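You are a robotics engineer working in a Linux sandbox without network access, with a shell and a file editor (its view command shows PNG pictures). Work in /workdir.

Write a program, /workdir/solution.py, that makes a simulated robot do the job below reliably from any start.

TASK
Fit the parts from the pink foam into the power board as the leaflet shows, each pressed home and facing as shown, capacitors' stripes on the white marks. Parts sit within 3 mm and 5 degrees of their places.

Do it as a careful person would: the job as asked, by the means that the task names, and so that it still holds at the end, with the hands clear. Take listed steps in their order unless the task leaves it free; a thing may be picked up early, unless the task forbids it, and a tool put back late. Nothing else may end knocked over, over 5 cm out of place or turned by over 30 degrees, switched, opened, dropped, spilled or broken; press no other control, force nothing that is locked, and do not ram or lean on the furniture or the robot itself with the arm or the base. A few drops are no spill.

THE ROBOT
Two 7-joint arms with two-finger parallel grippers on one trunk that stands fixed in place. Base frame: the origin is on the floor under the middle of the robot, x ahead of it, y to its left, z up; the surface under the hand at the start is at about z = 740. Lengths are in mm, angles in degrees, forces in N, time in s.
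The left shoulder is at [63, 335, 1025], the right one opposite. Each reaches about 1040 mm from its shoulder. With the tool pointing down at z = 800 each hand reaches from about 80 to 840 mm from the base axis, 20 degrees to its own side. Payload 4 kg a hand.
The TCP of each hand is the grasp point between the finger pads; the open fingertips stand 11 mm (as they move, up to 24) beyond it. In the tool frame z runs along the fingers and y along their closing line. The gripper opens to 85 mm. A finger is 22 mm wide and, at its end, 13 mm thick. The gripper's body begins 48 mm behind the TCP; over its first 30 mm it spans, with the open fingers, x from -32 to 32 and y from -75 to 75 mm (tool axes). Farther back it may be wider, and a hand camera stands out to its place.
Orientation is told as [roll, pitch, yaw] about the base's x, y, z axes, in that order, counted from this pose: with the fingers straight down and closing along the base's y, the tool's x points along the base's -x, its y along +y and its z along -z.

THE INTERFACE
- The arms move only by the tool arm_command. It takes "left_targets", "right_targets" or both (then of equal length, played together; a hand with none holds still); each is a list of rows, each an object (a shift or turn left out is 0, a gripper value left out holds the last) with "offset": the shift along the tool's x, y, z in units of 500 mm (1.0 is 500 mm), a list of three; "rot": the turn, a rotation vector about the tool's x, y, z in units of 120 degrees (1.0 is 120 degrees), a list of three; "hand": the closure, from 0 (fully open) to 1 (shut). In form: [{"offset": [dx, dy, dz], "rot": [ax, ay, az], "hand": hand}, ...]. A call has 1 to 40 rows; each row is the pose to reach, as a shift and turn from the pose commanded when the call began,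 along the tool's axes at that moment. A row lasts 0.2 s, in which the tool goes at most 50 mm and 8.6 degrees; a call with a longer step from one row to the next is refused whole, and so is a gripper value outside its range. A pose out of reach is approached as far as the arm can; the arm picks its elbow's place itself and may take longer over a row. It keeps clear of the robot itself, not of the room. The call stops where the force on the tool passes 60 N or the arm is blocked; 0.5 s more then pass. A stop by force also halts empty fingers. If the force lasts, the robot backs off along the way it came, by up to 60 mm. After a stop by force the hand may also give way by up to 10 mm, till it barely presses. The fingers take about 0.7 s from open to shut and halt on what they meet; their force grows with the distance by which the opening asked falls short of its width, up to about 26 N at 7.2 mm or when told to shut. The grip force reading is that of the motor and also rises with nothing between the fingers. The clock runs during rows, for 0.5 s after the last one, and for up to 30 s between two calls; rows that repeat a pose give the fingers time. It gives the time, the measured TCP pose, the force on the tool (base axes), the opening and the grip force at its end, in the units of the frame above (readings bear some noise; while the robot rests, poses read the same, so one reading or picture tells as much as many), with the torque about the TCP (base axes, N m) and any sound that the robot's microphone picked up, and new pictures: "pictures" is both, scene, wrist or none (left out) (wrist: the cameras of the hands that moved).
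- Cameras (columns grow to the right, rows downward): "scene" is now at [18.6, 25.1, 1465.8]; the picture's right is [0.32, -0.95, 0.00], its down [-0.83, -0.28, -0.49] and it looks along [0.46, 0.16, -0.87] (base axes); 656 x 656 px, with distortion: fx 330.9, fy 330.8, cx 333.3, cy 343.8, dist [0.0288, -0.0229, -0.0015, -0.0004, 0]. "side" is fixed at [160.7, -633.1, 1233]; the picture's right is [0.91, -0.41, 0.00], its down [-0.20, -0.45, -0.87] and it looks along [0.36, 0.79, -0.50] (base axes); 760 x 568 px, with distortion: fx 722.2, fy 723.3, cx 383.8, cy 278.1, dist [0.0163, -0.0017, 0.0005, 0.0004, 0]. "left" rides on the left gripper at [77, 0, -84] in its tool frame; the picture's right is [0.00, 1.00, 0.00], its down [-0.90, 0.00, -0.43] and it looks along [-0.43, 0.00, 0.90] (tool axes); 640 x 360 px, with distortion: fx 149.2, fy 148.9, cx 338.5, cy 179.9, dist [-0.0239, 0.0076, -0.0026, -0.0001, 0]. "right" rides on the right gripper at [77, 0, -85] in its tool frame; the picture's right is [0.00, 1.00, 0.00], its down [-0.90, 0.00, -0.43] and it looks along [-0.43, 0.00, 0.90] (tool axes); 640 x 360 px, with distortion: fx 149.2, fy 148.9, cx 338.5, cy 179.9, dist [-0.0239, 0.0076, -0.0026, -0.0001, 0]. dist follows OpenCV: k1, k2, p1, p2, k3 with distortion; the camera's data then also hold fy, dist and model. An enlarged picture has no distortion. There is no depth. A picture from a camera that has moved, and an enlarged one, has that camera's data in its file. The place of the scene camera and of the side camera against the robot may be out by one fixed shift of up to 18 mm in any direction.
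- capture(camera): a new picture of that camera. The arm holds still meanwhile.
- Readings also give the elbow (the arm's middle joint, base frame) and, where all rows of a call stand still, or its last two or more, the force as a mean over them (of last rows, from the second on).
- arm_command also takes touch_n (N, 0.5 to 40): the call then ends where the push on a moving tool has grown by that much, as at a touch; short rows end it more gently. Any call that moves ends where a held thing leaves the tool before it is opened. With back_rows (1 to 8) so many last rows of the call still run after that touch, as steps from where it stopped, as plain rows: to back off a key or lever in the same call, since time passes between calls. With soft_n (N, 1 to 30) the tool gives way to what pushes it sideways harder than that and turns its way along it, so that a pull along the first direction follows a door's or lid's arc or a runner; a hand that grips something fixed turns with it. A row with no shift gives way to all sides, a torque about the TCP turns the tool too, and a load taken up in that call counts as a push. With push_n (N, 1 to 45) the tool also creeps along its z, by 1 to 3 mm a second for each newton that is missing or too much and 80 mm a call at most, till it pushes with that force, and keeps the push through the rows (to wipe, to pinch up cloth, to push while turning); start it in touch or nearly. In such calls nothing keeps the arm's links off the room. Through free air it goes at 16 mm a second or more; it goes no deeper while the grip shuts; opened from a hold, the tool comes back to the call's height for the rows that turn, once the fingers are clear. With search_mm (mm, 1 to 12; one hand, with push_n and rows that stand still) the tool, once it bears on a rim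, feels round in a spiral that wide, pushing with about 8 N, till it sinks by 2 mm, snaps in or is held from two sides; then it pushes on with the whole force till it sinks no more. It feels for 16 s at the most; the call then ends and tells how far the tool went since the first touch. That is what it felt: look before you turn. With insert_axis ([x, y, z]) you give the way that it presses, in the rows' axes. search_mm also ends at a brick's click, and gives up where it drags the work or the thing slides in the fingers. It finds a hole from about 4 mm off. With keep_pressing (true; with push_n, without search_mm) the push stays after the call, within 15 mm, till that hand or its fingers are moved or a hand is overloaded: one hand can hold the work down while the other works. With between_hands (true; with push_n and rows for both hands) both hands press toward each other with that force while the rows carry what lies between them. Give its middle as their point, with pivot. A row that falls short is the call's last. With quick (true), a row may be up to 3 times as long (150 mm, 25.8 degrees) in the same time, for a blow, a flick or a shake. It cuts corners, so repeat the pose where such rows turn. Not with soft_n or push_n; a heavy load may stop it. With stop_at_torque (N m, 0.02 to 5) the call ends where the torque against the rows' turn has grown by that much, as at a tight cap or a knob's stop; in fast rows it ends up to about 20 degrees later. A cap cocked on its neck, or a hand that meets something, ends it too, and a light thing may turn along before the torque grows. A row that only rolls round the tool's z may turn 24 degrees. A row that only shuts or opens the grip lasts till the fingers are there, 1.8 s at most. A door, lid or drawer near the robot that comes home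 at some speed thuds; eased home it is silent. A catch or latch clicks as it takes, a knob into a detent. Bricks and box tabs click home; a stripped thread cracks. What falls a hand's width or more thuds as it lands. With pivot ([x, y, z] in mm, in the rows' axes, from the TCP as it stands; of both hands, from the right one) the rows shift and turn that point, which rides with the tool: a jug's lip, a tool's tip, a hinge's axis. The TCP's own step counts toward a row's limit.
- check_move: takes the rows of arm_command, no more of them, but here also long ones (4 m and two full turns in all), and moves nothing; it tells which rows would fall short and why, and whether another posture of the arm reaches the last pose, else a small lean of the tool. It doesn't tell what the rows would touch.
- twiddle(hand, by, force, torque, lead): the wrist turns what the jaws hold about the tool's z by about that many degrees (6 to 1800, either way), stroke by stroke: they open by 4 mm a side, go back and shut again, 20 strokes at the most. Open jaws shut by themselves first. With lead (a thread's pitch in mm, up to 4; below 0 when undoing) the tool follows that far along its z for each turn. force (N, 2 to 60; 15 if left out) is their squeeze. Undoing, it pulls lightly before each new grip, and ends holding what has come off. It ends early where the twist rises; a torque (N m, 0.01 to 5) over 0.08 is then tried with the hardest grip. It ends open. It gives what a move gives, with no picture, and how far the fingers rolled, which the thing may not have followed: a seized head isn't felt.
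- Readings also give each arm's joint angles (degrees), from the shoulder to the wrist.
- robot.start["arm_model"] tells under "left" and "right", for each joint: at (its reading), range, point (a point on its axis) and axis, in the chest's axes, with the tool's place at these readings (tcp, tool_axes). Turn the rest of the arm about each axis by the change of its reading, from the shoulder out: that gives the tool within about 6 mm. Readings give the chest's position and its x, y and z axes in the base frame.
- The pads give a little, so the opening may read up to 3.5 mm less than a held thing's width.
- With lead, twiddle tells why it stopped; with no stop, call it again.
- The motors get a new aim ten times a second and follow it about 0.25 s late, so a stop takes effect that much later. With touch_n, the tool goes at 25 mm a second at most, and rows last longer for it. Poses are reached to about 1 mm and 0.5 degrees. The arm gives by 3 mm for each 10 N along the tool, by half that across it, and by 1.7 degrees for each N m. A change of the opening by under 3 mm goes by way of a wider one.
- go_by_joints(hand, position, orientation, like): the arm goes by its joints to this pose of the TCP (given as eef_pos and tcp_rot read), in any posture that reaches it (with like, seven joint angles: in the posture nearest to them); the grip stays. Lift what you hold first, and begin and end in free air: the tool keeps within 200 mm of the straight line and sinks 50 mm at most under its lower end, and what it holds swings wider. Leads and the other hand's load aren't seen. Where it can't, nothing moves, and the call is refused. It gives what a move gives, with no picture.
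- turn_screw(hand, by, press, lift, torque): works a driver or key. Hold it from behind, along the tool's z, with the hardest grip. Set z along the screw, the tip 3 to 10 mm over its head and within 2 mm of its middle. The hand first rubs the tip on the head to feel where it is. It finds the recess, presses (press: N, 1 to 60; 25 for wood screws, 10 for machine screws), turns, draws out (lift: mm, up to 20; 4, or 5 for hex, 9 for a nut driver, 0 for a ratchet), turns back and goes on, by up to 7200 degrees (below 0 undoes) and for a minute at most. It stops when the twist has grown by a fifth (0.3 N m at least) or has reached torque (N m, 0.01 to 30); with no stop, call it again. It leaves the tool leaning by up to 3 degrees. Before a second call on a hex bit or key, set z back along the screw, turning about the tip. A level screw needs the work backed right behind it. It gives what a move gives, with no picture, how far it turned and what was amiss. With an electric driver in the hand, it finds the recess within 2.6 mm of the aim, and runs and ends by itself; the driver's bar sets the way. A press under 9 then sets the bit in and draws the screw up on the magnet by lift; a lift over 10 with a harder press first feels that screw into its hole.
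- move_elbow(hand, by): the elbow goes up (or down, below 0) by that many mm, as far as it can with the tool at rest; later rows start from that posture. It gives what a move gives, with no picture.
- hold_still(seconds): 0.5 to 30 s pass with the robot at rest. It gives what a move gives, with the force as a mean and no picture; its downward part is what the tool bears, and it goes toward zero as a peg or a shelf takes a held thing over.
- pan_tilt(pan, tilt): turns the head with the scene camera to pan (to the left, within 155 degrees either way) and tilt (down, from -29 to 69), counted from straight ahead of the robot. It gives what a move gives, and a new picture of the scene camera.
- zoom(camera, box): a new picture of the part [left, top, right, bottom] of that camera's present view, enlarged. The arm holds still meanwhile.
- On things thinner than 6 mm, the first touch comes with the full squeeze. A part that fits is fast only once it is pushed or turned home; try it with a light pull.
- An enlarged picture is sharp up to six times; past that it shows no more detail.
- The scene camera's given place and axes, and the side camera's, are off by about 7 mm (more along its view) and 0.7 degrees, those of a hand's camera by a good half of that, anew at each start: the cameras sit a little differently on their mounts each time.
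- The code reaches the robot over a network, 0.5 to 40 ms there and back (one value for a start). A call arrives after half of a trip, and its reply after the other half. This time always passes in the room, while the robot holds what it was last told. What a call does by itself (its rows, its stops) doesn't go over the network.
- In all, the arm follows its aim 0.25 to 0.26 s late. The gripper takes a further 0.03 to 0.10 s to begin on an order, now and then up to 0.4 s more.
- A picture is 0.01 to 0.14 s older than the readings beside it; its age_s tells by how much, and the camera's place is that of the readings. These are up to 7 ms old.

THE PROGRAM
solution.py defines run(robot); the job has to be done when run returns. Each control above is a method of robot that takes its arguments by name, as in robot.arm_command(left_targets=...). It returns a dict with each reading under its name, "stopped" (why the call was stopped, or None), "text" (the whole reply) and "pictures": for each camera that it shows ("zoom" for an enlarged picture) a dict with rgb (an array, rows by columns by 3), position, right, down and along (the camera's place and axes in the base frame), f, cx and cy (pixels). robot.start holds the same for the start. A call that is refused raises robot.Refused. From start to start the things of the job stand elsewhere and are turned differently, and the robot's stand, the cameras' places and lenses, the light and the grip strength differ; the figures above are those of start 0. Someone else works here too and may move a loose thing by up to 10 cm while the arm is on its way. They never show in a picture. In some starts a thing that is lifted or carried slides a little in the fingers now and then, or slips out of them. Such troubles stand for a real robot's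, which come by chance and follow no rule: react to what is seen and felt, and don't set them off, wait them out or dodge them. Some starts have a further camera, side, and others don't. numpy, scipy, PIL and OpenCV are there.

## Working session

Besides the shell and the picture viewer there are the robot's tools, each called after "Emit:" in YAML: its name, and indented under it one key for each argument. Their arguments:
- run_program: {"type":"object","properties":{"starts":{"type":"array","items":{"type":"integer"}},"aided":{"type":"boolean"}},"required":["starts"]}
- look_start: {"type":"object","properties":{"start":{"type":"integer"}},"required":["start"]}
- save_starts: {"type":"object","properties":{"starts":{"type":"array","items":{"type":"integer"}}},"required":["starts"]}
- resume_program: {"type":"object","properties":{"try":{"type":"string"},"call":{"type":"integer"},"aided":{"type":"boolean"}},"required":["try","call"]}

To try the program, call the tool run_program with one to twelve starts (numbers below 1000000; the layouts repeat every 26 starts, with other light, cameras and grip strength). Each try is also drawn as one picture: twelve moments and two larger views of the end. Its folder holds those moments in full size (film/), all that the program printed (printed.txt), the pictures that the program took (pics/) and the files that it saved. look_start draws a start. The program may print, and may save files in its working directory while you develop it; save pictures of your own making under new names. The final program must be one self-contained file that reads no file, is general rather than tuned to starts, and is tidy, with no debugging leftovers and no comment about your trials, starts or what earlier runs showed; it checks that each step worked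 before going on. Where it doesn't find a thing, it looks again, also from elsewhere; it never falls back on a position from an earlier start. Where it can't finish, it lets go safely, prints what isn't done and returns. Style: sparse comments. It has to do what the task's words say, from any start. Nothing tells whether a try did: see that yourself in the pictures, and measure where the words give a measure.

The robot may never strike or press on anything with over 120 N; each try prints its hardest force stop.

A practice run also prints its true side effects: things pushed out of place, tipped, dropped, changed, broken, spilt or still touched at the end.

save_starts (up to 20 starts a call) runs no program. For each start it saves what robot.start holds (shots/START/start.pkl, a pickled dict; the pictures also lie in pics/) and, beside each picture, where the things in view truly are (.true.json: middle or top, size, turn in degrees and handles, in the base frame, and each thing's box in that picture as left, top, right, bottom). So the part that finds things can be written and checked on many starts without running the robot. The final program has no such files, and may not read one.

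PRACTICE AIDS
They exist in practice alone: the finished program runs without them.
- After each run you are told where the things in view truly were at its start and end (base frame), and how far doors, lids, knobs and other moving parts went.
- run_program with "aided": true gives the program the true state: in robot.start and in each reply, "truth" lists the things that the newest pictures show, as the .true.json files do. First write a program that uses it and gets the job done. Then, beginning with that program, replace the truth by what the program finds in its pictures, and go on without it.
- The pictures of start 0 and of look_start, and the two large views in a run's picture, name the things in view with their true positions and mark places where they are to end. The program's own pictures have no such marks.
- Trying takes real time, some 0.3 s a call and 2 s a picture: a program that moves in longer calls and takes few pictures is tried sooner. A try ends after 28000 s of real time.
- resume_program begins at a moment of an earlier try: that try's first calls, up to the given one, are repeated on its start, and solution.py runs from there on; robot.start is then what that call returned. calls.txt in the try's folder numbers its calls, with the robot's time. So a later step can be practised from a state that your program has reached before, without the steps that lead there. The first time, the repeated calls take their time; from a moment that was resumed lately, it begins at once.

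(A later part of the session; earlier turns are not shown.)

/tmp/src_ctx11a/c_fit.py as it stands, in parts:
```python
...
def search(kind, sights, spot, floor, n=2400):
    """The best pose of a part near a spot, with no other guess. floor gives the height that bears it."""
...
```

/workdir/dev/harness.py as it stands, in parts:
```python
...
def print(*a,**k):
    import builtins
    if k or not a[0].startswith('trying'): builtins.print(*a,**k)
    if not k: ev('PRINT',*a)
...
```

```bash
cd /workdir; cat src/a_geom.py; cat dev/build.py; cat dev/stub.py
```

```text
"""Fits the parts of the power board in the leaflet's order.

Lying parts are picked from above by the right hand and handed to the left one, which takes them by
their top, sets their pins in the holes and presses them home. All poses come from the hand cameras,
by fitting small solid models to the pictures. Lengths are in mm, angles in degrees.
"""
import itertools
from functools import cached_property

import cv2
import numpy as np
from scipy import ndimage
from scipy.optimize import least_squares
from scipy.spatial import ConvexHull, cKDTree
from scipy.spatial.distance import cdist
from scipy.spatial.transform import Rotation

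cv2.setNumThreads(1)

X, Y, Z = np.eye(3)
TOOL_DOWN = np.diag([-1.0, 1.0, -1.0])


class Trouble(Exception):
    """A step did not work."""


class Lost(Trouble):
    """A thing is not where it was thought to be."""


def unit(v):
    v = np.asarray(v, float)
    return v / np.maximum(np.linalg.norm(v, axis=-1, keepdims=True), 1e-9)


def turn(axis, degrees):
    x, y, z = axis
    k = np.array([[0, -z, y], [z, 0, -x], [-y, x, 0]])
    a = np.radians(degrees)
    return np.eye(3) + np.sin(a) * k + (1 - np.cos(a)) * k @ k


def rotvec(R):
    return Rotation.from_matrix(R).as_rotvec(degrees=True)


def from_rotvec(w):
    return Rotation.from_rotvec(w, degrees=True).as_matrix()


def angle(a, b):
    return np.degrees(np.arccos(np.clip(unit(a) @ unit(b), -1, 1)))


def heading(v):
    return np.degrees(np.arctan2(v[1], v[0]))


def wrap(degrees):
    return (degrees + 180) % 360 - 180


def align(a, b):
    """The least rotation that takes direction a to b."""
    axis = np.cross(a, b)
    if np.linalg.norm(axis) < 1e-8:
        axis = np.cross(a, X if abs(unit(a)[0]) < 0.9 else Y)
    return turn(unit(axis), angle(a, b))


class Pose:
    def __init__(self, p=(0, 0, 0), R=np.eye(3)):
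        self.p, self.R = np.array(p, float), np.array(R, float)

    def __matmul__(self, other):
        return Pose(self.p + self.R @ other.p, self.R @ other.R)

    def __call__(self, points):
        return np.asarray(points, float) @ self.R.T + self.p

    def inv(self):
        return Pose(-self.R.T @ self.p, self.R.T)

    def moved(self, d):
        return Pose(self.p + d, self.R)

    def along(self, d):
        return Pose(self.p + self.R @ np.asarray(d, float), self.R)

    def turned(self, R, about):
        return Pose(about + R @ (self.p - about), R @ self.R)

    def gap(self, other):
        return np.linalg.norm(self.p - other.p), np.linalg.norm(rotvec(self.R.T @ other.R))


def upright(p, yaw, pitch=0.0):
    """A tool pose that points down, pitched about its closing line."""
    return Pose(p, turn(Z, yaw) @ turn(Y, pitch) @ TOOL_DOWN)
import glob,sys
text=''.join(open(p).read() for p in sorted(glob.glob('/workdir/src/*.py')))
open(sys.argv[1] if sys.argv[1:] else '/workdir/solution.py','w').write(text)
print(text.count('\n'),'lines; long:',sum(len(l)>125 for l in text.split('\n')))
import sys; sys.path.insert(0,'/workdir/dev')
import harness
harness.SECONDS=3600; harness.TROUBLES=12
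run=harness.run
```

```bash
cd /workdir; cat dev/harness.py; cat src/e_grasp.py
```

```text
"""Development harness: runs the job with logging and fit overlays."""
import sys, os, time, pickle, traceback; sys.path.insert(0,'/workdir/dev')
import load, spy
load.load(globals())
np.set_printoptions(precision=1,suppress=True,linewidth=200)
KEY={k:n for n,k in KINDS.items()}
_run=run; S=None; COUNT=[0]; CTX=[]; JOB=[]
def ev(*a):
    S.log('>>',*a)
    with open('events.txt','a') as f: print('#%d'%S.n,*a,file=f)
def ov(sight,kind,pose,label,size=200):
    view=sight.view; reach=kind.radius*1.25+4
    w=Window(view.pose.p,pose(kind.middle),reach,reach/(size//2)*0.9999)
    im=cv2.warpPerspective(view.rgb,view.matrix[:,:3]@w.to_ray,(w.size,)*2,flags=cv2.INTER_CUBIC|cv2.WARP_INVERSE_MAP)
    near,owner,normal=w.draw([s.placed(pose) for s in kind.solids])
    e=np.zeros(near.shape,bool)
    for a,b in((np.s_[1:],np.s_[:-1]),(np.s_[:,1:],np.s_[:,:-1])):
        e[a]|=(owner[a]!=owner[b])|((owner[a]>=0)&((normal[a]*normal[b]).sum(-1)<0.8))
    im[e]=(im[e]*0.5+np.array([255,0,255])*0.5).astype(np.uint8)
    cv2.putText(im,label,(2,12),0,0.4,(0,0,0),3); cv2.putText(im,label,(2,12),0,0.4,(255,255,255),1)
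    return im[:size,:size]
def dump(name,kind,sights,pose0,pose,kw):
    """What is needed to repeat a fit offline."""
    vs=[dict(file=s.view.file,fix=(s.view.lens.fix.p,s.view.lens.fix.R),gain=s.view.lens.gain,told=(s.view.told.p,s.view.told.R),f=s.view.f,centre=s.view.centre,
             covers=[(c.corners.astype(np.float32),c.paint,c.planes.astype(np.float32)) for c in s.covers]) for s in sights]
    with open('fits.pkl','ab') as f: pickle.dump(dict(name=name,n=S.n,kind=KEY[kind],views=vs,pose0=(pose0.p,pose0.R),pose=(pose.p,pose.R),kw=kw),f)
_settle=settle
def settle(kind,sights,pose,turns_over=True,*a_,**kw):
    kw.update(zip(('trust','spread','axes'),a_))
    t=time.process_time(); r=_settle(kind,sights,pose,turns_over,**kw); name=CTX[-1]
    d=pose.inv()@r[0]
    ev(' fit',name,KEY[kind],'score %.2f margin %.2f'%r[1:],'mid',r[0](kind.middle),'z',(r[0].R[:,2]*10),'d',d(kind.middle)-kind.middle,rotvec(d.R),'cpu %.1f'%(time.process_time()-t))
    os.makedirs('fit',exist_ok=True)
    cv2.imwrite('fit/%04d_%s_%s.jpg'%(S.n,name,KEY[kind]),np.hstack([ov(s,kind,r[0],'%d %s %.2f %.2f'%(S.n,name[:4],*r[1:])) for s in sights])[...,::-1])
    dump(name,kind,sights,pose,r[0],dict(kw,turns_over=turns_over))
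    return r
_refine=refine
def refine(kind,sights,pose,*a,**kw):
    r=_refine(kind,sights,pose,*a,**kw)
    if CTX and sys._getframe(1).f_code.co_name in('pick','has_slid'):
        name=sys._getframe(1).f_code.co_name; d=pose.inv()@r[0]
        ev(' fit',name,KEY[kind],'score %.2f'%r[1],'d',d(kind.middle)-kind.middle,rotvec(d.R))
        os.makedirs('fit',exist_ok=True)
        cv2.imwrite('fit/%04d_%s_%s.jpg'%(S.n,name,KEY[kind]),np.hstack([ov(s,kind,r[0],'%d %s %.2f'%(S.n,name[:4],r[1])) for s in sights])[...,::-1])
        dump(name,kind,sights,pose,r[0],kw)
    return r
_view=View.__init__
def view_init(self,picture,*a,**k): _view(self,picture,*a,**k); self.file=S.zooms if S else 0
View.__init__=view_init
def wrapm(name,after=None):
    fn=getattr(Job,name)
    def w(self,*a,**k):
        if name=='fetch' and (COUNT[0]>TROUBLES or time.time()-S.t0>SECONDS): raise Enough()
        CTX.append(name); S.tag=name
        try: r=fn(self,*a,**k)
        except Trouble as e:
            if not getattr(e,'told',0): ev('TROUBLE in',name,type(e).__name__,e); e.told=1; COUNT[0]+=1
            raise
        finally: CTX.pop()
        if after: after(self,r,*a,**k)
        return r
    setattr(Job,name,w)
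def stock(j,r,views):
    JOB[:]=[j]; b=j.bench
    if not b.fitted and not os.path.exists('survey.pkl'):
        pickle.dump(dict(foam=(b.foam.p,b.foam.R),size=b.foam_size,board=(b.board.p,b.board.R),table=b.table,truth=S.start.get('truth'),parts=[(KEY[p.kind],p.pose.p,p.pose.R,p.score) for p in b.loose],
          views=[dict(png=cv2.imencode('.png',v.rgb)[1],fix=(v.lens.fix.p,v.lens.fix.R),gain=v.lens.gain,told=(v.told.p,v.told.R),f=v.f,centre=v.centre,covers=[(c.corners,c.paint,c.planes) for c in v.covers]) for v in views]),open('survey.pkl','wb'))
    pickle.dump({a.side:(a.lens.fix.p,a.lens.fix.R,a.lens.gain) for a in j.arms},open('lens.pkl','wb'))
    b=j.bench; ev('stock',len(b.loose),'foam',b.foam.p,b.foam_size,'board',b.board.p,'%.1f'%heading(b.board.R[:,0]),'table %.1f'%b.table,' '.join('%s%.2f%s'%(KEY[p.kind],p.score,p.middle.round().astype(int)) for p in b.loose),'cpu %.0f'%time.process_time())
    g=Grid(b.foam.p+[0,60,0],(300,480),1.0); acc=np.zeros(g.shape+(3,),np.float32); wt=np.zeros(g.shape,np.float32)
    for v in views:
        f=v.flatten(v.rgb,g,748); m=v.flatten((~v.silhouette(v.covers,5)).astype(np.float32),g,748)>.99
        ww=(m*np.exp(-(np.linalg.norm(g.points(740)-v.pose.p,axis=-1)-300)/8)).astype(np.float32); acc+=f*ww[...,None]; wt+=ww
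    im=(acc/np.maximum(wt,1e-35)[...,None]).astype(np.uint8)
    for p in b.loose: cv2.polylines(im,[cv2.convexHull(((p.hull.corners[:,:2]-g.low)/g.step).astype(np.int32))],True,(255,0,255),1)
    im=np.rot90(im,1)[:,::-1].copy()
    for p in b.loose:
        c=(p.middle[:2]-g.low)/g.step; cv2.putText(im,KEY[p.kind],(int(g.shape[0]-c[1])+12,int(g.shape[1]-c[0])-8),0,.45,(255,255,255),1)
    cv2.imwrite('stock_%04d.jpg'%S.n,im[...,::-1])
    cv2.imwrite('relief_%04d.png'%S.n,np.rot90(np.clip((b.relief()-b.table)*1.5,0,255).astype(np.uint8),1)[:,::-1])
def planned(j,g,part,*a_):
    b=j.bench
    with open('plans.pkl','ab') as f: pickle.dump(dict(n=S.n,foam=(b.foam.p,b.foam.R),size=b.foam_size,board=(b.board.p,b.board.R),table=b.table,tall=cv2.imencode('.png',np.clip(b.tall,0,255).astype(np.uint8))[1],
        parts=[(KEY[p.kind],p.pose.p,p.pose.R) for p in b.loose],which=b.loose.index(part),fitted=list(b.fitted),arms=[(a.q,a.aim.p,a.aim.R) for a in j.arms],a=a_),f)
    ev('plan',KEY[part.kind],'NONE' if g is None else f'{g.role} {g.arm.side} cost {g.cost:.1f} tilt {angle(g.pose.R[:,2],-Z):.0f} w {g.width:.1f}/{g.opening:.0f} at {g.pose.p}')
class Enough(Exception): pass
def fitted(j,r,index):
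    ev('== fit',index,KEY[SLOTS[index][0]],'DONE' if index in j.bench.fitted else 'not yet','clock',S.clock,'cpu %.0f'%time.process_time(),'q3',j.left.q[2],j.right.q[2])
    if len(j.bench.fitted)>=LIMIT: raise Enough()
def held(j,r,*a):
    for arm in j.arms:
        if arm.load: ev(' held',arm.side,'w',arm.width,'at',arm.hold.p,'z',arm.hold.R[:,2]*10)
wrapm('take_stock',stock); wrapm('plan',planned); wrapm('fit',fitted); wrapm('pick',held); wrapm('hand_over',held)
_bs=best_shift
def best_shift(m,f,*a):
    r=_bs(m,f,*a)
    if sys._getframe(1).f_code.co_name=='check_holes': ev(' dots',len(m),len(f),r[1])
    return r
_ch=Job.check_holes
def ch(self,index,view):
    p=self.bench.board.p.copy(); r=_ch(self,index,view); ev(' holes',r,self.bench.board.p-p); return r
Job.check_holes=ch
_creep=Job.creep
def cr(self,arm,goal,*a):
    r=_creep(self,arm,goal,*a); ev(' creep',CTX[-1],'short %.1f'%r,'err',arm.pose.p-goal.p); return r
Job.creep=cr
wrapm('insert',lambda j,r,arm,index: ev(' insert',r,arm.side,'part at',j.bench.slot(index).inv()((arm.pose@arm.hold).p),S.last))
for n in('prepare','inspect','put_down','measure','present','press','let_go','search_again','make_room','fetch','meeting','drag','stand_back','loosen','pry'): wrapm(n)
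wrapm('hold_foam',lambda j,r,arm,spot: ev(' hold',bool(r[0]),'strength %.1f force %.0f'%(r[1],arm.force),'gap %.0f'%np.linalg.norm((arm.pose(24*Z)-spot)[:2])))
_pull=Job.pull
def pl(self,arm,part):
    r=_pull(self,arm,part); ev(' pull',KEY[part.kind],'%.2f'%r,'z %.1f w %.1f'%(arm.pose.p[2],arm.width),'other %.0f'%self.other(arm).force); return r
Job.pull=pl
FIRST={}; LIMIT=99; SECONDS=1e9; TROUBLES=99
def print(*a,**k):
    import builtins
    if k or not a[0].startswith('trying'): builtins.print(*a,**k)
    if not k: ev('PRINT',*a)
NAMES={('mains connector',14):'AC',('output connector',22):'DC',('film capacitor',24):'C4',('mains capacitor',22):'CX',('rectifier',26):'BD',('relay',20):'RY',('electrolytic capacitor',16):'C2',('electrolytic capacitor',13):'C3',('line choke',26):'LF',('standby transformer',23):'T2'}
def verdict(j):
    b=j.bench; S.tag='verdict'
    if not b.fitted: return
    if S.start.get('truth'):
        S.capture(camera='scene'); T=S.truth; B=[t for t in T if 'board' in t['name']][0]; board=Pose([*B['centre'][:2],770],turn(Z,B['yaw'])); bad=[]; n=0
        if board.R[:,0]@b.board.R[:,0]<0: board=board@Pose(R=turn(Z,180))
        for t in T:
            k=NAMES.get((t['name'],int(t['size'][0])))
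            if not k: continue
            d=min((board.inv()(t['centre'])-p-(0,0,(KINDS[k].height-PIN)/2) for kk,p in SLOTS if kk is KINDS[k]),key=np.linalg.norm); a=wrap(t['yaw']-heading(board.R[:,0])); a=a if KINDS[k].faces else wrap(2*a)/2
            if np.linalg.norm(d[:2])>2.2 or abs(d[2])>1.3 or abs(a)>3: bad.append(f'{k}{d}{a:.0f}')
            else: n+=1
        ev('VERDICT',n,'good of',n+len(bad),'fitted',len(b.fitted),*bad[:4])
    j.vantage(j.left,b.board.p+260*Z-40*X); v=j.look(j.left,b.board.p,3.2)
    H=v.matrix@np.c_[np.r_[b.board.R[:,0]/2.5,0],np.r_[-b.board.R[:,1]/2.5,0],np.r_[b.board((-140,105,15)),1]]
    cv2.imwrite('end.jpg',cv2.warpPerspective(v.rgb,H,(700,525),flags=cv2.INTER_CUBIC|cv2.WARP_INVERSE_MAP)[...,::-1])
def run(robot):
    global S
    S=spy.Spy(robot)
    start=int(os.getcwd().split('start')[-1])
    if start in FIRST: ORDER[:]=[ORDER[k] for k in FIRST[start]]
    try: _run(S)
    except Enough: pass
    except Exception:
        ev('CRASH',traceback.format_exc()); print('CRASH')
    try: verdict(JOB[0])
    except Exception: ev('no verdict',traceback.format_exc()[-200:])
    ev('end clock',S.clock,'real %.0f'%(time.time()-S.t0),'cpu %.0f'%time.process_time())
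def resumed(robot,run_dir,call):
    """A job in the state of the last logged plan before a call of an earlier try."""
    global S
    d='/workdir/runs/'+run_dir; old=pickle.load(open(d+'/start.pkl','rb')); now=dict(robot.start)
    S=spy.Spy(robot); S.start=old; job=Job(S); S.start=now; job.note(now); b=job.bench; P=None
    with open(d+'/plans.pkl','rb') as f:
        while True:
            try: p=pickle.load(f)
            except EOFError: break
            if p['n']<=call: P=p
    b.table=P['table']; b.foam,b.foam_size=Pose(*P['foam']),P['size']; b.set_board(Pose(*P['board'])); b.tall=cv2.imdecode(P['tall'],0).astype(np.float32)
    b.loose=[Part(KINDS[k],Pose(p,R),0.4) for k,p,R in P['parts']]; b.fitted={i:Part(SLOTS[i][0],b.slot(i)) for i in P['fitted']}
    L=pickle.load(open(d+'/lens.pkl','rb'))
    for a in job.arms: a.aim,a.opening=a.pose,a.width; p,R,a.lens.gain=L[a.side]; a.lens.fix=Pose(p,R)
    CTX.append('test')
    return job,b.loose[P['which']]


# ---------------------------------------------------------------- grasps

PAD, HOVER, STROKE = 11, 45, 20


def contact(points, tip):
    """How pads that end at z = tip meet points in the tool's frame: the middle, the width and how poor it is."""
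    under = points[(np.abs(points[:, 0]) < PAD - 1) & (points[:, 2] < tip - 1)]
    if len(under) < 12:
        return 0, 0, np.inf
    ends = under[:, 1].min(), under[:, 1].max()
    patches = [under[np.abs(under[:, 1] - y) < 0.5][:, ::2] for y in ends]
    first, last = np.max([p.min(0) for p in patches], 0), np.min([p.max(0) for p in patches], 0)
    bite, length, centre = tip - first[1], last[0] - first[0], points[:, 0].mean()
    lever = max(first[0] - centre, centre - last[0], 0)
    poor = max(9 - bite, 0) / 5 + 1.5 * max(5.5 - bite, 0) + max(10 - length, 0) / 8 + lever / 10
    return np.mean(ends), np.ptp(ends), poor if bite > 3 and (last > first - 0.8).all() else np.inf


def seated(kind, hold, opening):
    """The pose that a part takes in the tool's frame when the pads squeeze it."""
    axes = np.vstack([hold.R.T, -hold.R.T])
    across = axes[axes[:, 1].argmax()]
    if kind.rolls and abs(hold.R[1, 2]) < 0.7:
        across = Y - hold.R[1, 2] * hold.R[:, 2]
    hold = hold.turned(align(across, Y), hold(kind.middle))
    return hold.moved(-contact(hold(kind.skin), fingertip(opening))[0] * Y)


def resting(kind, hold):
    """The side on which a held part can lie with the least lean of the tool, as a direction in the tool's frame."""
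    top = hold.R[:, 2]
    sides = [sign * axis for axis in hold.R.T[:2] for sign in (1, -1)]
    if kind.rolls:
        sides = [Z - top[2] * top] if abs(top[2]) < 0.99 else [X, -X]
    if len(kind.pins) > 2:
        sides.append(-top)
    return unit(max(sides, key=lambda side: unit(side)[2] - 2 * abs(unit(side)[1]) - 0.01 * side[0]))


class Grasp:
    """A way to take a part. Its role is to 'fit' it, to 'give' it to the other hand or to 'move' it."""

    def __init__(self, arm, role, part, pose, width, opening, cost):
        self.arm, self.role, self.part, self.hold = arm, role, part, pose.inv() @ part.pose
        self.width, self.opening, self.cost = width, opening, cost

    @property
    def pose(self):
        return self.part.pose @ self.hold.inv()

    @property
    def hover(self):
        return self.pose.along(-HOVER * Z)


def orientations(part):
    """The turns of the tool in which the pads meet a part squarely, from above."""
    x, y, top = part.pose.R.T
    closings = [x, y]
    if part.kind.rolls:
        level = unit(np.cross(top, Z)) if abs(top[2]) < 0.99 else x
        closings = [turn(top, a) @ level for a in (range(0, 180, 20) if abs(top[2]) > 0.8 else (0,))]
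    for closing, start in [(closing, top) for closing in closings] + [(top, x)]:
        if abs(closing[2]) < 0.65:
            for pitch, side in itertools.product(range(0, 360, 15), (1, -1)):
                along = turn(closing, pitch) @ start
                if angle(along, -Z) < 50:
                    yield np.c_[np.cross(side * closing, along), side * closing, along]


def roles(part, R):
    """What a grasp with this turn of the tool is good for, and at what cost."""
    hold = Pose(R=R.T @ part.pose.R)
    top, lean = hold.R[:, 2], angle(R[:, 2], -Z) / 25
    off_top, endwise = angle(top, -Z), abs(top[1]) > 0.9
    if not endwise and off_top < 31:
        yield 'fit', lean + off_top / 30
    if not endwise and off_top > 89 and top[0] < 0.01:
        yield 'give', lean + (off_top - 90) / 60
    yield 'move', 3 + lean + 2 * endwise + max(angle(resting(part.kind, hold), Z) - 45, 0) / 8


def place_fingers(part, R, role, obstacles):
    """The best place of the pads for a turn of the tool: its cost, pose, width and opening."""
    kind, frame = part.kind, Pose(part.middle, R)
    endwise = abs(R[:, 1] @ part.pose.R[:, 2]) > 0.9
    own = frame.inv()(part.pose(kind.skin[endwise | (kind.skin[:, 2] > 0)]))
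    deepest = own[:, 2].min() + (min(14, kind.height - 6) if role == 'fit' else 22)
    span = own[own[:, 2] < deepest + 2, 1]
    frame, own = frame.along((span.max() + span.min()) / 2 * Y), own - (span.max() + span.min()) / 2 * Y
    others = frame.inv()(obstacles)
    others = others[(np.abs(others[:, :2]) < 139).all(1)]
    depths = np.full((280, 280), 1e3)
    np.minimum.at(depths, tuple((others[:, :2] + 140.5).astype(int).T), others[:, 2])

    slides = np.arange(int(own[:, 0].min()) - 6, own[:, 0].max() + 7, 1).astype(int)
    tips = np.full(len(slides), min(deepest, own[:, 2].max() + 3))
    if role == 'give':
        top = R.T @ part.pose.R[:, 2]
        spare = kind.height - kind.lip - kind.middle[2] - top[0] * slides - PAD * abs(top[0])
        tips = np.minimum(tips, spare / max(top[2], 1e-3))

    best = (np.inf,)
    for play, doubt in ((5, 0), (3, 0.7), (1.5, 2)):
        if best[0] <= doubt:
            break
        width, limits = np.ptp(span), tips
        for index, (xs, ys, zs) in enumerate(hand_boxes(width + 2 * play, width)[:11]):
            side, below = (play / 2, 1.5) if index < 4 else (play + 1, 4)
            left, right = (np.array([xs, ys]) + [-side, side] + 140.5).astype(int).T
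            profile = depths[:, left[1]:right[1] + 1].min(1)
            lows = np.array([profile[left[0] + slide:right[0] + slide + 1].min() for slide in slides])
            limits = np.minimum(limits, lows - zs[1] - below + fingertip(width))
        for slide, tip in zip(slides, limits):
            _, held, poor = contact(own - slide * X, tip)
            cost = doubt + poor + abs(slide) / 50
            if cost < best[0] and held > width - (1 if endwise else 7):
                best = cost, frame.along((slide, 0, tip - fingertip(held))), held, width + 2 * play
    return best


def drags(bench, part):
    """Strokes that draw a part into the open with the shut fingertips on its back: their costs and first poses."""
    relief, own, points = bench.relief(part), part.pose(part.kind.skin), hand_points(0, step=3)
    free = bench.bare & (relief < own[:, 2].min() + 5)
    room = cv2.distanceTransform(free.astype(np.uint8), cv2.DIST_L2, 3) * bench.grid.step
    relief = cv2.dilate(relief, disc(1))
    for yaw, ahead in itertools.product(range(0, 360, 15), range(0, 17, 2)):
        frame = upright(part.middle, yaw).along(ahead * Y)
        local, way = frame.inv()(own), frame.R[:, 1]
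        back = local[(np.abs(local[:, :2]) < (PAD - 1, 6)).all(1), 2].min(initial=99)
        start = frame.along((back - fingertip(0)) * Z)
        if min(bench.headroom(start(points) + gone * way, relief) for gone in np.linspace(0, STROKE, 4)) > 2:
            gaps = [np.percentile(room[bench.grid.cells(own + share * STROKE * way)], 5) for share in (0.3, 0.6, 1)]
            slope = back - local[:, 2].min()
            yield ahead + 3 * slope + 3 * way @ unit(part.middle - bench.foam.p) - np.minimum(gaps, 20).sum(), start


def taking(kind, pose, across, side):
    """The pose and width with which a hand takes a part by its top, with its x along a given line."""
    x = side * unit(across)
    z = unit(x * (x @ pose.R[:, 2]) - pose.R[:, 2])
    frame = Pose(pose(kind.middle * [1, 0, 0] + (kind.height - kind.lip + 1.5) * Z), np.c_[x, np.cross(z, x), z])
    frame = frame.along(frame.inv()(pose(kind.middle)) * X)
    middle, width, _ = contact(frame.inv()(pose(kind.skin)), 0)
    return frame.along((0, middle, -fingertip(width))), width
```

```bash
cd /workdir; cat src/c_world.py
```

```text
# ---------------------------------------------------------------- the bench

TABLE, FOAM_RISE, BOARD_RISE, PLATE_RISE, TALLEST = 740, 13, 30, 8, 150
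BOARD_SIZE, PLATE_SIZE = (250, 180), (274, 204)
LEAFLET_WIDTH, LEAFLET_LEAN = 420, 30
SLOTS = [(KINDS[key], np.array([x, y, 0.0])) for step in STEPS for key, x, y in step]
ORDER = [step.tolist() for step in np.split(np.arange(len(SLOTS)), np.cumsum([len(step) for step in STEPS[:-1]]))]


class Part:
    def __init__(self, kind, pose, score=1.0):
        self.kind, self.pose, self.score, self.failed = kind, pose, score, []

    @property
    def middle(self):
        return self.pose(self.kind.middle)

    @property
    def hull(self):
        return self.kind.hull.placed(self.pose)

    def overlaps(self, other):
        if np.linalg.norm(self.middle - other.middle) > self.kind.radius + other.kind.radius:
            return False
        shares = [np.mean(a.hull.distance(b.pose(b.kind.skin[::7])) < -1) for a, b in ((self, other), (other, self))]
        return max(shares) > 0.12


def disc(radius):
    return cv2.getStructuringElement(cv2.MORPH_ELLIPSE, (2 * radius + 1,) * 2)


def find_face(views, ground, z):
    """Pose and size of the largest level face of a colour, or None."""
    grid = Grid((500, 0), 650, 2)
    votes, seen = (sum(view.flatten(mask(view.rgb).astype(np.float32), grid, z) for view in views)
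                   for mask in (ground, lambda rgb: rgb[..., 0] >= 0))
    mask = cv2.morphologyEx((votes > 0.5 * seen + 1e-3).astype(np.uint8), cv2.MORPH_CLOSE, np.ones((3, 3)))
    outlines = cv2.findContours(cv2.morphologyEx(mask, cv2.MORPH_OPEN, np.ones((5, 5))), cv2.RETR_EXTERNAL,
                                cv2.CHAIN_APPROX_NONE)[0]
    outline = max(outlines, key=cv2.contourArea, default=None)
    if outline is None or cv2.contourArea(outline) * grid.step ** 2 < 25000:
        return None
    edge, tries = grid.at(outline[:, 0, 1], outline[:, 0, 0]), []
    for yaw in cv2.minAreaRect(outline)[2] + np.arange(-4, 4, 0.25):
        depths = edge @ turn(Z, yaw)[:2, :2] @ np.c_[np.eye(2), -np.eye(2)]
        sides = np.array([np.median(depth[depth > depth.max() - 14]) for depth in depths.T])
        tries.append((np.abs(depths - sides).min(1).clip(max=3).sum(), yaw, sides))
    _, yaw, sides = min(tries, key=lambda result: result[0])
    return Pose(z * Z, turn(Z, yaw)).along((*(sides[:2] - sides[2:]) / 2, 0)), sides[:2] + sides[2:] + grid.step


def register(moving, fixed):
    """The level pose that lays one set of points best on another."""
    a, b = (points[:, 0] + 1j * points[:, 1] for points in (moving, fixed))
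    spin = np.vdot(a - a.mean(), b - b.mean())
    R = turn(Z, np.degrees(np.angle(spin)))
    return Pose(fixed.mean(0) - R @ moving.mean(0), R)


class Bench:
    """Where everything is."""

    def __init__(self):
        self.table, self.grid = TABLE, Grid((480, 0), (420, 720), 2)
        self.tall = np.zeros(self.grid.shape, np.float32)
        self.floor, self.bare = self.tall + TABLE, self.tall == 0
        self.foam = self.foam_size = self.board = None
        self.loose, self.fitted, self.phantoms, self.leaflet = [], {}, [], []

    def set_board(self, board):
        self.board = board
        self.fixtures = [block(*self.foam_size + 6, (-FOAM_RISE, 0), 'ground').placed(self.foam),
                         block(*BOARD_SIZE, (-3, 0), 'ground').placed(board),
                         block(*PLATE_SIZE, (-BOARD_RISE, PLATE_RISE - BOARD_RISE), 'ground').placed(board)]
        self.faces = [block(*self.foam_size, (-0.1, 0), 'ground').placed(self.foam), self.fixtures[1]]
        self.floor = np.full(self.grid.shape, self.table, np.float32)
        for solid in self.fixtures[::-1]:
            corners = ((solid.corners[:, :2] - self.grid.low) / self.grid.step * 16).astype(np.int32)
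            cv2.fillConvexPoly(self.floor, cv2.convexHull(corners), solid.corners[:, 2].max(), shift=4)
        for index, part in self.fitted.items():
            part.pose = self.slot(index)

    @property
    def parts(self):
        return self.loose + list(self.fitted.values())

    def slot(self, index):
        return self.board.along(SLOTS[index][1])

    def empty_holes(self):
        return np.vstack([place + np.pad(kind.pins, ((0, 0), (0, 1)))
                          for index, (kind, place) in enumerate(SLOTS) if index not in self.fitted])

    def relief(self, without=None, unknown=True):
        """The height of everything but one part, for each cell."""
        heights = np.maximum(self.floor, self.table + unknown * self.tall)
        for part in self.parts:
            if part is not without:
                points = part.pose(part.kind.skin)
                np.maximum.at(heights, self.grid.cells(points), points[:, 2])
        return heights

    def skyline(self):
        """The height that a travelling hand keeps above."""
        return cv2.dilate(np.maximum(self.relief() + 8, self.table + 45), disc(5))

    def headroom(self, points, heights):
        return (points[:, 2] - heights[self.grid.cells(points)]).min()

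    def obstacles(self, part):
        """Points on all that is around a part."""
        heights, points = self.relief(part), self.grid.points()
        near = np.linalg.norm(points - part.middle * [1, 1, 0], axis=-1) < 130
        drops = heights - cv2.erode(heights, np.ones((3, 3)))
        walls = [points[near & (drops > 3)] + (heights - share * drops)[near & (drops > 3)][:, None] * Z
                 for share in (0.25, 0.5, 0.75)]
        return np.vstack([points[near] + heights[near][:, None] * Z] + walls)

    def free_spots(self, shoulder):
        """A few places with room, best on the foam and in reach of both arms, with their costs."""
        points, spots = self.grid.points(self.floor), []
        edge = (self.foam_size / 2 - np.abs(self.foam.inv()(points)[..., :2])).min(-1)
        free = self.bare & (self.relief() <= np.where(edge > 0, self.floor, self.table + 1))
        room = cv2.distanceTransform(free.astype(np.uint8), cv2.DIST_L2, 3) * self.grid.step
        own, other = (np.linalg.norm((points - shoulder * (1, side, 1))[..., :2], axis=-1) for side in (1, -1))
        costs = 0.3 * np.maximum(np.maximum(own, other), 600) + 3 * np.abs(own - own.clip(300, 640)) + 20 * (edge < 0)
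        costs -= 2 * np.minimum(room, 55) + edge / 10
        for _ in range(4):
            cell = np.unravel_index(costs.argmin(), costs.shape)
            spots.append((costs[cell], points[cell]))
            costs[np.linalg.norm(points - points[cell], axis=-1) < 45] = 1e6
        return spots

    def place_board(self, views, doubt):
        """Finds the board by the holes that are still empty. Its turn is known to within doubt."""
        empty = self.empty_holes()
        dots = np.vstack([view.on_level(find_dots(view, self.board.p, printed_board), self.board.p[2])
                          for view in views])
        distinct = dots[np.unique(np.rint(dots / 3), axis=0, return_index=True)[1]]
        tries = [(yaw, *best_shift(Pose(self.board.p, turn(Z, yaw))(empty)[:, :2], distinct[:, :2], 30, 2.5))
                 for yaw in heading(self.board.R[:, 0]) + np.arange(-doubt, doubt, 1.5)]
        yaw, shift, _ = max(tries, key=lambda result: result[2])
        pose = Pose(self.board.p + [*shift, 0], turn(Z, yaw))
        for tolerance in (2.5, 1.5, 1):
            gaps, nearest = cKDTree(pose(empty)).query(dots)
            good = gaps < tolerance
            if len(set(nearest[good])) < 0.6 * len(empty):
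                raise Trouble('the holes of the board were not recognised')
            pose = register(empty[nearest[good]], dots[good])
        self.set_board(pose)

    def sights(self, kind, views, spot, slack=6, without=None, most=4):
        views = sorted((view for view in views if view.shows(spot, 4)), key=lambda view: -view.scale(spot))
        near = [part.hull for part in self.parts if part is not without and np.linalg.norm(part.middle - spot) < 70]
        return [Sight(view, kind, spot, slack, near + self.faces + self.leaflet) for view in views[:most]]

    def search(self, kind, sights, spot):
        return search(kind, sights, spot, lambda points: self.floor[self.grid.cells(points)])[0]

    def plugged(self, part):
        """Whether a part's pins may stick in the foam or in its rim."""
        tips = (self.foam.inv() @ part.pose)([(*pin, -PIN) for pin in part.kind.pins])
        return part.pose.R[2, 2] > 0.7 and (np.abs(tips + 5.5 * Z) < (*self.foam_size / 2 + 7, 4.2)).all(1).any()

    def dropped(self, part, pose):
        """Takes a part to lie right under where it was lost. A score of 0 asks for a look."""
        part.pose, part.score, part.failed = pose.moved(-self.headroom(pose(part.kind.skin), self.floor) * Z), 0, []
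        self.loose.append(part)

    def unsunk(self, kind, pose):
        """A pose raised by the little that it reaches into the ground."""
        points = pose(kind.skin[kind.skin[:, 2] > 0])
        return pose.moved(np.clip(self.floor[self.grid.cells(points)].min() - points[:, 2].min(), 0, 2) * Z)

    def credit(self, kind, spot):
        """From 1 down: halved for each time that such a part was sought there in vain."""
        return 0.5 ** sum(other is kind and np.linalg.norm(spot - place) < 6 + kind.radius / 2 for other, place in self.phantoms)

    def rests(self, part):
        """From 1 down: how well a part lies on the ground."""
        points = part.pose(part.kind.skin)
        gaps = points[:, 2] - self.floor[self.grid.cells(points)]
        sunk = -np.percentile(gaps[part.kind.skin[:, 2] > 0], 3)
        sunk = max([sunk] + [-np.percentile(sheet.distance(points), 5) - 3 for sheet in self.leaflet])
        return 0.4 + 0.6 * np.exp(-(max(gaps.min() - 2, sunk - 2, 0) / 4) ** 2)


class Survey:
    """Finds the loose parts, and whatever else stands about, in views of the whole bench."""

    def __init__(self, bench, views):
        self.bench, self.views, self.grid, self.sheltered = bench, views, bench.grid, False
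        self.grounds = [self.ground_pixels(view) for view in views]
        self.background = surroundings(np.vstack([view.rgb[mask][::50] for view, mask in zip(views, self.grounds)]))

    def table_colour(self, lens):
        """The logarithm of the commonest colour that a camera sees around the foam."""
        bench, angles = self.bench, np.linspace(0, 2 * np.pi, 60)
        ring = bench.foam(np.vstack([np.c_[np.cos(angles), np.sin(angles), -np.ones(60)] * [*bench.foam_size * size, FOAM_RISE]
                                     for size in (0.75, 0.9, 1.05)]))
        ring = ring[bench.floor[self.grid.cells(ring)] < bench.table + 1]
        samples = np.log(8.0 + np.vstack([view.rgb[tuple(view.project(ring[view.shows(ring)]).astype(int).T[::-1])]
                                          for view in self.views if view.lens is lens]))
        tints = samples - 0.9 * samples[:, 1:2]
        alike = cdist(tints, tints) < 0.08
        return np.median(samples[alike[alike.sum(1).argmax()]], 0).astype(np.float32)

    def ground_pixels(self, view):
        """The pixels that show the bare table, foam or board."""
        red, green, blue = cv2.split(np.log(blur(view.rgb, 1) + np.float32(8)) - self.table_colour(view.lens))
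        table = (np.abs(red - green) < 0.13) & (np.abs(blue - green) < 0.13) & (green > -0.9)
        foam, board = (view.silhouette([face]) for face in self.bench.faces)
        return (table | foam & pinkish(view.rgb) | board & orange(view.rgb)) & ~view.silhouette(view.covers, 12)

    def carve(self, rises, backdrop=()):
        """Bounds the height of unknown things: the way to any bit of ground that is seen is free."""
        known = self.bench.fixtures + [part.hull for part in self.bench.parts] + list(backdrop)
        masks = [cv2.erode((ground | view.silhouette(known, 5)).astype(np.uint8), disc(2))
                 for view, ground in zip(self.views, self.grounds)]
        lowest = np.full(self.grid.shape, TALLEST, np.float32)
        for rise in rises[::-1]:
            for view, mask in zip(self.views, masks):
                lowest[view.flatten(mask, self.grid, self.bench.table + rise) > 0] = rise
        return lowest

    def map_obstacles(self):
        bench, lowest = self.bench, self.carve(range(0, TALLEST, 10))
        bench.bare = bare = cv2.morphologyEx((lowest == 0).astype(np.uint8), cv2.MORPH_OPEN, disc(3)) > 0
        ahead = np.indices(self.grid.shape)[1] - np.percentile(bare.argmax(1)[bare.any(1)], 30)
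        bench.tall = cv2.dilate(np.where((cv2.medianBlur(lowest, 5) > 30) & (ahead > 6), lowest, 0), disc(2))
        foot, bench.leaflet = self.leaflet_foot(), []
        if foot:
            behind, aside, _ = np.moveaxis(foot.inv()(self.grid.points()), -1, 0)
            ramp = np.clip(behind / np.tan(np.radians(LEAFLET_LEAN)), 0, 2 * TALLEST)
            bench.tall = np.where((np.abs(aside) < LEAFLET_WIDTH / 2 + 18) & (behind > -20), ramp, bench.tall)
            self.sheltered = (np.abs(aside) < LEAFLET_WIDTH / 2 + 80) & (behind > 10)
            sheet = block((4, 50), LEAFLET_WIDTH + 20, (0, 2 * TALLEST), 'paper')
            bench.leaflet = [sheet.placed(foot @ Pose(R=turn(Y, LEAFLET_LEAN)))]

    def leaflet_foot(self):
        """The leaflet leans back from the straightest pale stretch of what stands behind the foam. Gives its middle."""
        origin, tall, depths, lines = self.bench.foam.p - FOAM_RISE * Z, self.bench.tall, np.arange(100, 450, 2), []
        cells = self.grid.points(origin[2]) - origin
        rows, columns = np.arange(len(tall)), ((tall > 0) & (cells[..., 0] > 0)).argmax(1)
        light = np.max([view.flatten(view.rgb.min(-1), self.grid, origin[2] + 8) for view in self.views], 0)
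        front, light = cells[rows, columns], light[rows, np.minimum(columns + 4, tall.shape[1] - 1)]
        pale = (light / max(np.percentile(light, 85), 1)).clip(max=1) ** 2
        for yaw in np.arange(-30, 30, 0.5):
            near = pale * (np.abs(front @ turn(Z, yaw)[:, 0] - depths[:, None]) < 3)
            shares = cv2.blur(near, (LEAFLET_WIDTH // self.grid.step, 1), borderType=cv2.BORDER_CONSTANT)
            depth, row = np.unravel_index(shares.argmax(), shares.shape)
            lines.append((shares.max(), yaw, depths[depth], front[row] @ turn(Z, yaw)[:, 1]))
        share, yaw, depth, middle = max(lines)
        return Pose(origin, turn(Z, yaw)).along((depth, middle, 0)) if share > 0.4 else None

    def openness(self, lowest, kind):
        """For each cell, how likely a place it is for a part: ringed by ground, and with nothing over it."""
        reach = int(kind.radius / self.grid.step)
        ring = (disc(reach + 5) - np.pad(disc(reach), 5)).astype(np.float32)
        share = cv2.filter2D((lowest < 10).astype(np.float32), -1, ring / ring.sum())
        off = self.grid.points() - self.bench.foam.p
        covered = cv2.dilate(cv2.medianBlur(lowest, 3), disc(4)) == TALLEST
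        covered &= (off[..., 0] > 0) | (np.abs(off[..., 1]) > 260)
        on_board = cv2.dilate((self.bench.floor > self.bench.table + 20).astype(np.uint8), disc(6)) > 0
        return (0.3 + 0.7 * share) ** 2 * np.where(covered, 0.4, np.where(on_board, 0.6, 1))

    def unexplained(self, view):
        """The pixels that show no hand, no known part, no leaflet, no bare board and no dark rim of the foam or the board."""
        bench = self.bench
        rims = view.silhouette(bench.fixtures[::2], 2) & ~view.silhouette(bench.faces) & (view.rgb[..., 1] < 70)
        rims |= view.silhouette(bench.faces[1:], 3) & orange(view.rgb)
        return ~(rims | view.silhouette(view.covers + bench.leaflet + [part.hull for part in bench.parts], 3))

    def blots(self, kind, clear, openness):
        """The places where the views agree on a blot of a kind's colours and size, and their strengths."""
        grid, levels = Grid(self.bench.foam.p + 60 * Y, (330, 520), 3), self.bench.table + np.array([7, 16, 26, 38, 50])
        table = [likeness(np.s_[:], paints, self.background).clip(0, 1) for paints in (kind.paints[:1], kind.paints)]
        table, total = np.pad(np.array([*table, np.ones_like(table[0])], np.float32).T, ((0, 1), (0, 0))), 0
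        for view, mask in zip(self.views, clear):
            image = cv2.resize(np.take(table, np.where(mask, view.bins, len(table) - 1)[::2, ::2], 0), view.size)
            total = total + np.array([view.flatten(image, grid, z) for z in levels])
        cells, wide, strengths = self.grid.cells(grid.points()), 0.3 * kind.radius / grid.step, []
        for share, z in zip(total[..., :2] / (total[..., 2:] + 0.3), levels):
            contrast = (blur(share, wide) - blur(share, 3 * wide)).clip(0)
            strengths.append(np.sqrt(contrast.prod(-1)) * openness[cells] * (z > self.bench.floor[cells] - 2))
        best, level = np.max(strengths, 0), np.argmax(strengths, 0)
        rows, columns = np.nonzero((best == cv2.dilate(best, disc(int(wide + 2)))) & (best > 0.02))
        return zip(np.c_[grid.at(rows, columns), levels[level[rows, columns]]], best[rows, columns])

    def find_parts(self):
        """Fits models at the likeliest places, then at the places that these leave unexplained."""
        bench, tries, tried = self.bench, [], []
        wanted = [kind for k, (kind, _) in enumerate(SLOTS) if k not in bench.fitted]
        for part in bench.loose:
            sights = bench.sights(part.kind, self.views, part.middle, without=part)
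            if sights:
                pose, score = refine(part.kind, sights, part.pose, (1, 1, 1, 3, 3, 3), bands=(2.0, 1.4))
                tries += [part] if score > 0.15 else []
                part.score = score
        bench.loose = list(tries)
        for least in (0.15, 0.1, 0.1, 0.06, 0.03):
            lowest = np.where(self.sheltered, np.float32(TALLEST), self.carve([3, 30, 45, 60, 90], bench.leaflet))
            clear = [self.unexplained(view) for view in self.views]
            for kind in dict.fromkeys(wanted):
                missing = wanted.count(kind) - sum(part.kind is kind and part.score > 2 * least for part in bench.loose)
                if not missing and (least < 0.1 or all(p.score > 0.3 for p in bench.loose if p.kind is kind)):
                    continue
                openness = self.openness(lowest, kind)
                looks = lambda spot: sum(other is kind and np.linalg.norm(spot - place) < 8 for other, place in tried)
                spots = sorted(((strength * 0.6 ** looks(spot) * bench.credit(kind, spot), spot)
                                for spot, strength in self.blots(kind, clear, openness)
                                if (missing or strength > 0.15) and looks(spot) < 2), key=lambda item: -item[0])
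                for _, spot in spots[:missing + 2]:
                    tried.append((kind, spot))
                    sights = bench.sights(kind, self.views, spot, 10)
                    if sights:
                        part = Part(kind, *refine(kind, sights, bench.search(kind, sights, spot), bands=(2.0, 1.4)))
                        part.score *= openness[self.grid.cells(part.middle)] * bench.rests(part) * bench.credit(kind, part.middle)
                        tries.append(part)
            bench.loose, left = [], list(wanted)
            for part in sorted(tries, key=lambda part: -part.score * part.kind.radius ** 0.5):
                if part.score > least and part.kind in left and not any(map(part.overlaps, bench.parts)):
                    left.remove(part.kind)
                    bench.loose.append(part)
```

```bash
cd /workdir; grep -n "^PIN\|PIN *=" src/*.py | head -3; cat > /tmp/pulls.py <<'E'
import re,glob,sys
for d in sorted(glob.glob('/workdir/runs/028_*')+glob.glob('/workdir/runs/034_*')):
    seq=[];hold=''
    def flush(why):
        global seq
        if len(seq)>5:
            z0=seq[0][2]
            s=seq if len(seq)<14 else seq[:6]+seq[6:-6][::max(1,len(seq)//8)]+seq[-6:]
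            print(d[-11:],seq[0][0],len(seq),hold,' '.join('%.0f:%.1f'%(z-z0,p) for k,p,z,w in s),'w',seq[-1][3],'->',why[:40])
        seq=[]
    for l in open(d+'/events.txt'):
        m=re.search(r' pull (\w+) (\S+) z (\S+) w (\S+)',l)
        if m: seq.append((m[1],float(m[2]),float(m[3]),float(m[4])))
        elif ' hold ' in l: hold=' '.join(l.split()[4:7:2])
        else: flush(' '.join(l.split()[1:]))
E
python3 /tmp/pulls.py
```

```text
src/b_z_models.py:5:PIN = 6.0
028_start28 C2 39 8.0 17 0:-0.1 0:8.2 0:8.4 0:8.1 1:7.6 1:7.2 1:8.7 1:8.7 2:7.2 2:6.3 3:6.4 4:9.2 4:9.0 4:5.9 4:8.8 5:9.0 9:7.1 8:0.1 10:0.1 w 15.5 -> held left w 15.5 at [ 0.2 0. 36. ] z [ 0
028_start29 CX 53 1.0 1 0:-2.8 2:1.2 2:1.2 2:1.2 2:1.1 2:1.2 2:1.0 2:0.8 2:0.8 3:0.9 3:0.8 4:1.0 4:0.9 4:1.0 4:1.0 4:0.9 6:0.4 6:-0.0 9:-0.1 w 21.7 -> held left w 21.7 at [ 0.5 -0. 30.3] z [ 
028_start30 C2 7 8.0 16 0:-0.1 0:5.1 1:7.4 2:6.3 5:2.3 7:-0.0 9:0.1 w 16.3 -> held left w 16.3 at [-3.4 0. 36.8] z [ 2
028_start36 CX 9 8.0 25 0:-0.3 1:8.3 1:7.0 2:6.1 2:6.0 3:6.1 3:8.8 5:-2.2 8:0.0 w 22.0 -> held left w 22.0 at [ 0.3 0. 30.6] z [ -
028_start36 RY 10 8.0 19 0:-0.1 1:7.9 1:6.5 2:7.5 2:6.3 3:5.9 3:5.7 4:8.2 7:0.7 9:-0.1 w 20.1 -> held left w 20.1 at [ 0. -0. 30.5] z [ -
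028_start36 C2 66 4.6 15 0:-0.2 1:6.7 1:6.6 0:5.6 0:3.8 0:5.6 0:3.4 1:3.4 1:3.2 2:3.2 3:6.0 3:5.9 4:3.6 4:3.5 4:3.2 5:5.8 6:0.9 7:-0.0 10:-0.2 w 16.4 -> held left w 15.3 at [-0. -0. 36.2] z [ -
028_start36 HS 11 8.0 17 0:-0.4 0:7.6 1:6.8 1:5.6 2:5.2 2:7.3 3:7.1 4:8.6 4:6.5 6:-0.1 9:-0.1 w 39.8 -> held left w 39.8 at [-1.2 0. 42.3] z [ -
028_start41 T2 10 8.0 16 0:-0.2 0:7.9 1:6.5 1:8.3 2:2.6 2:10.8 3:6.4 3:5.5 6:2.8 8:0.1 w 22.7 -> held left w 22.7 at [ 0.2 0. 29.9] z [ 0
028_start46 T2 10 7.9 15 0:-0.4 0:5.0 1:8.1 2:6.9 2:8.2 2:6.8 3:7.7 4:5.7 6:-2.3 9:0.1 w 22.6 -> held left w 22.6 at [-0. 0. 29.8] z [ -0
028_start46 C1 12 7.4 13 0:-0.6 0:7.1 1:6.5 2:5.5 2:7.1 3:6.5 3:5.7 3:6.1 4:5.4 7:2.7 9:-0.1 12:-0.2 w 29.4 -> held right w 29.4 at [-0.2 0. 49.5] z [ 
034_start43 CX 6 8.0 17 0:-0.1 3:2.2 5:3.1 7:3.0 8:3.1 12:-3.0 w 0.0 -> TROUBLE in loosen Trouble the right arm 
034_start69 CX 15 7.5 17 0:-0.1 0:8.3 1:8.1 1:5.9 1:5.1 1:8.3 2:7.8 2:7.4 2:6.8 2:6.9 3:6.9 3:6.4 5:3.9 7:-0.1 9:-0.0 w 10.6 -> held left w 10.6 at [-2. 0. 32.9] z [ 2.
```

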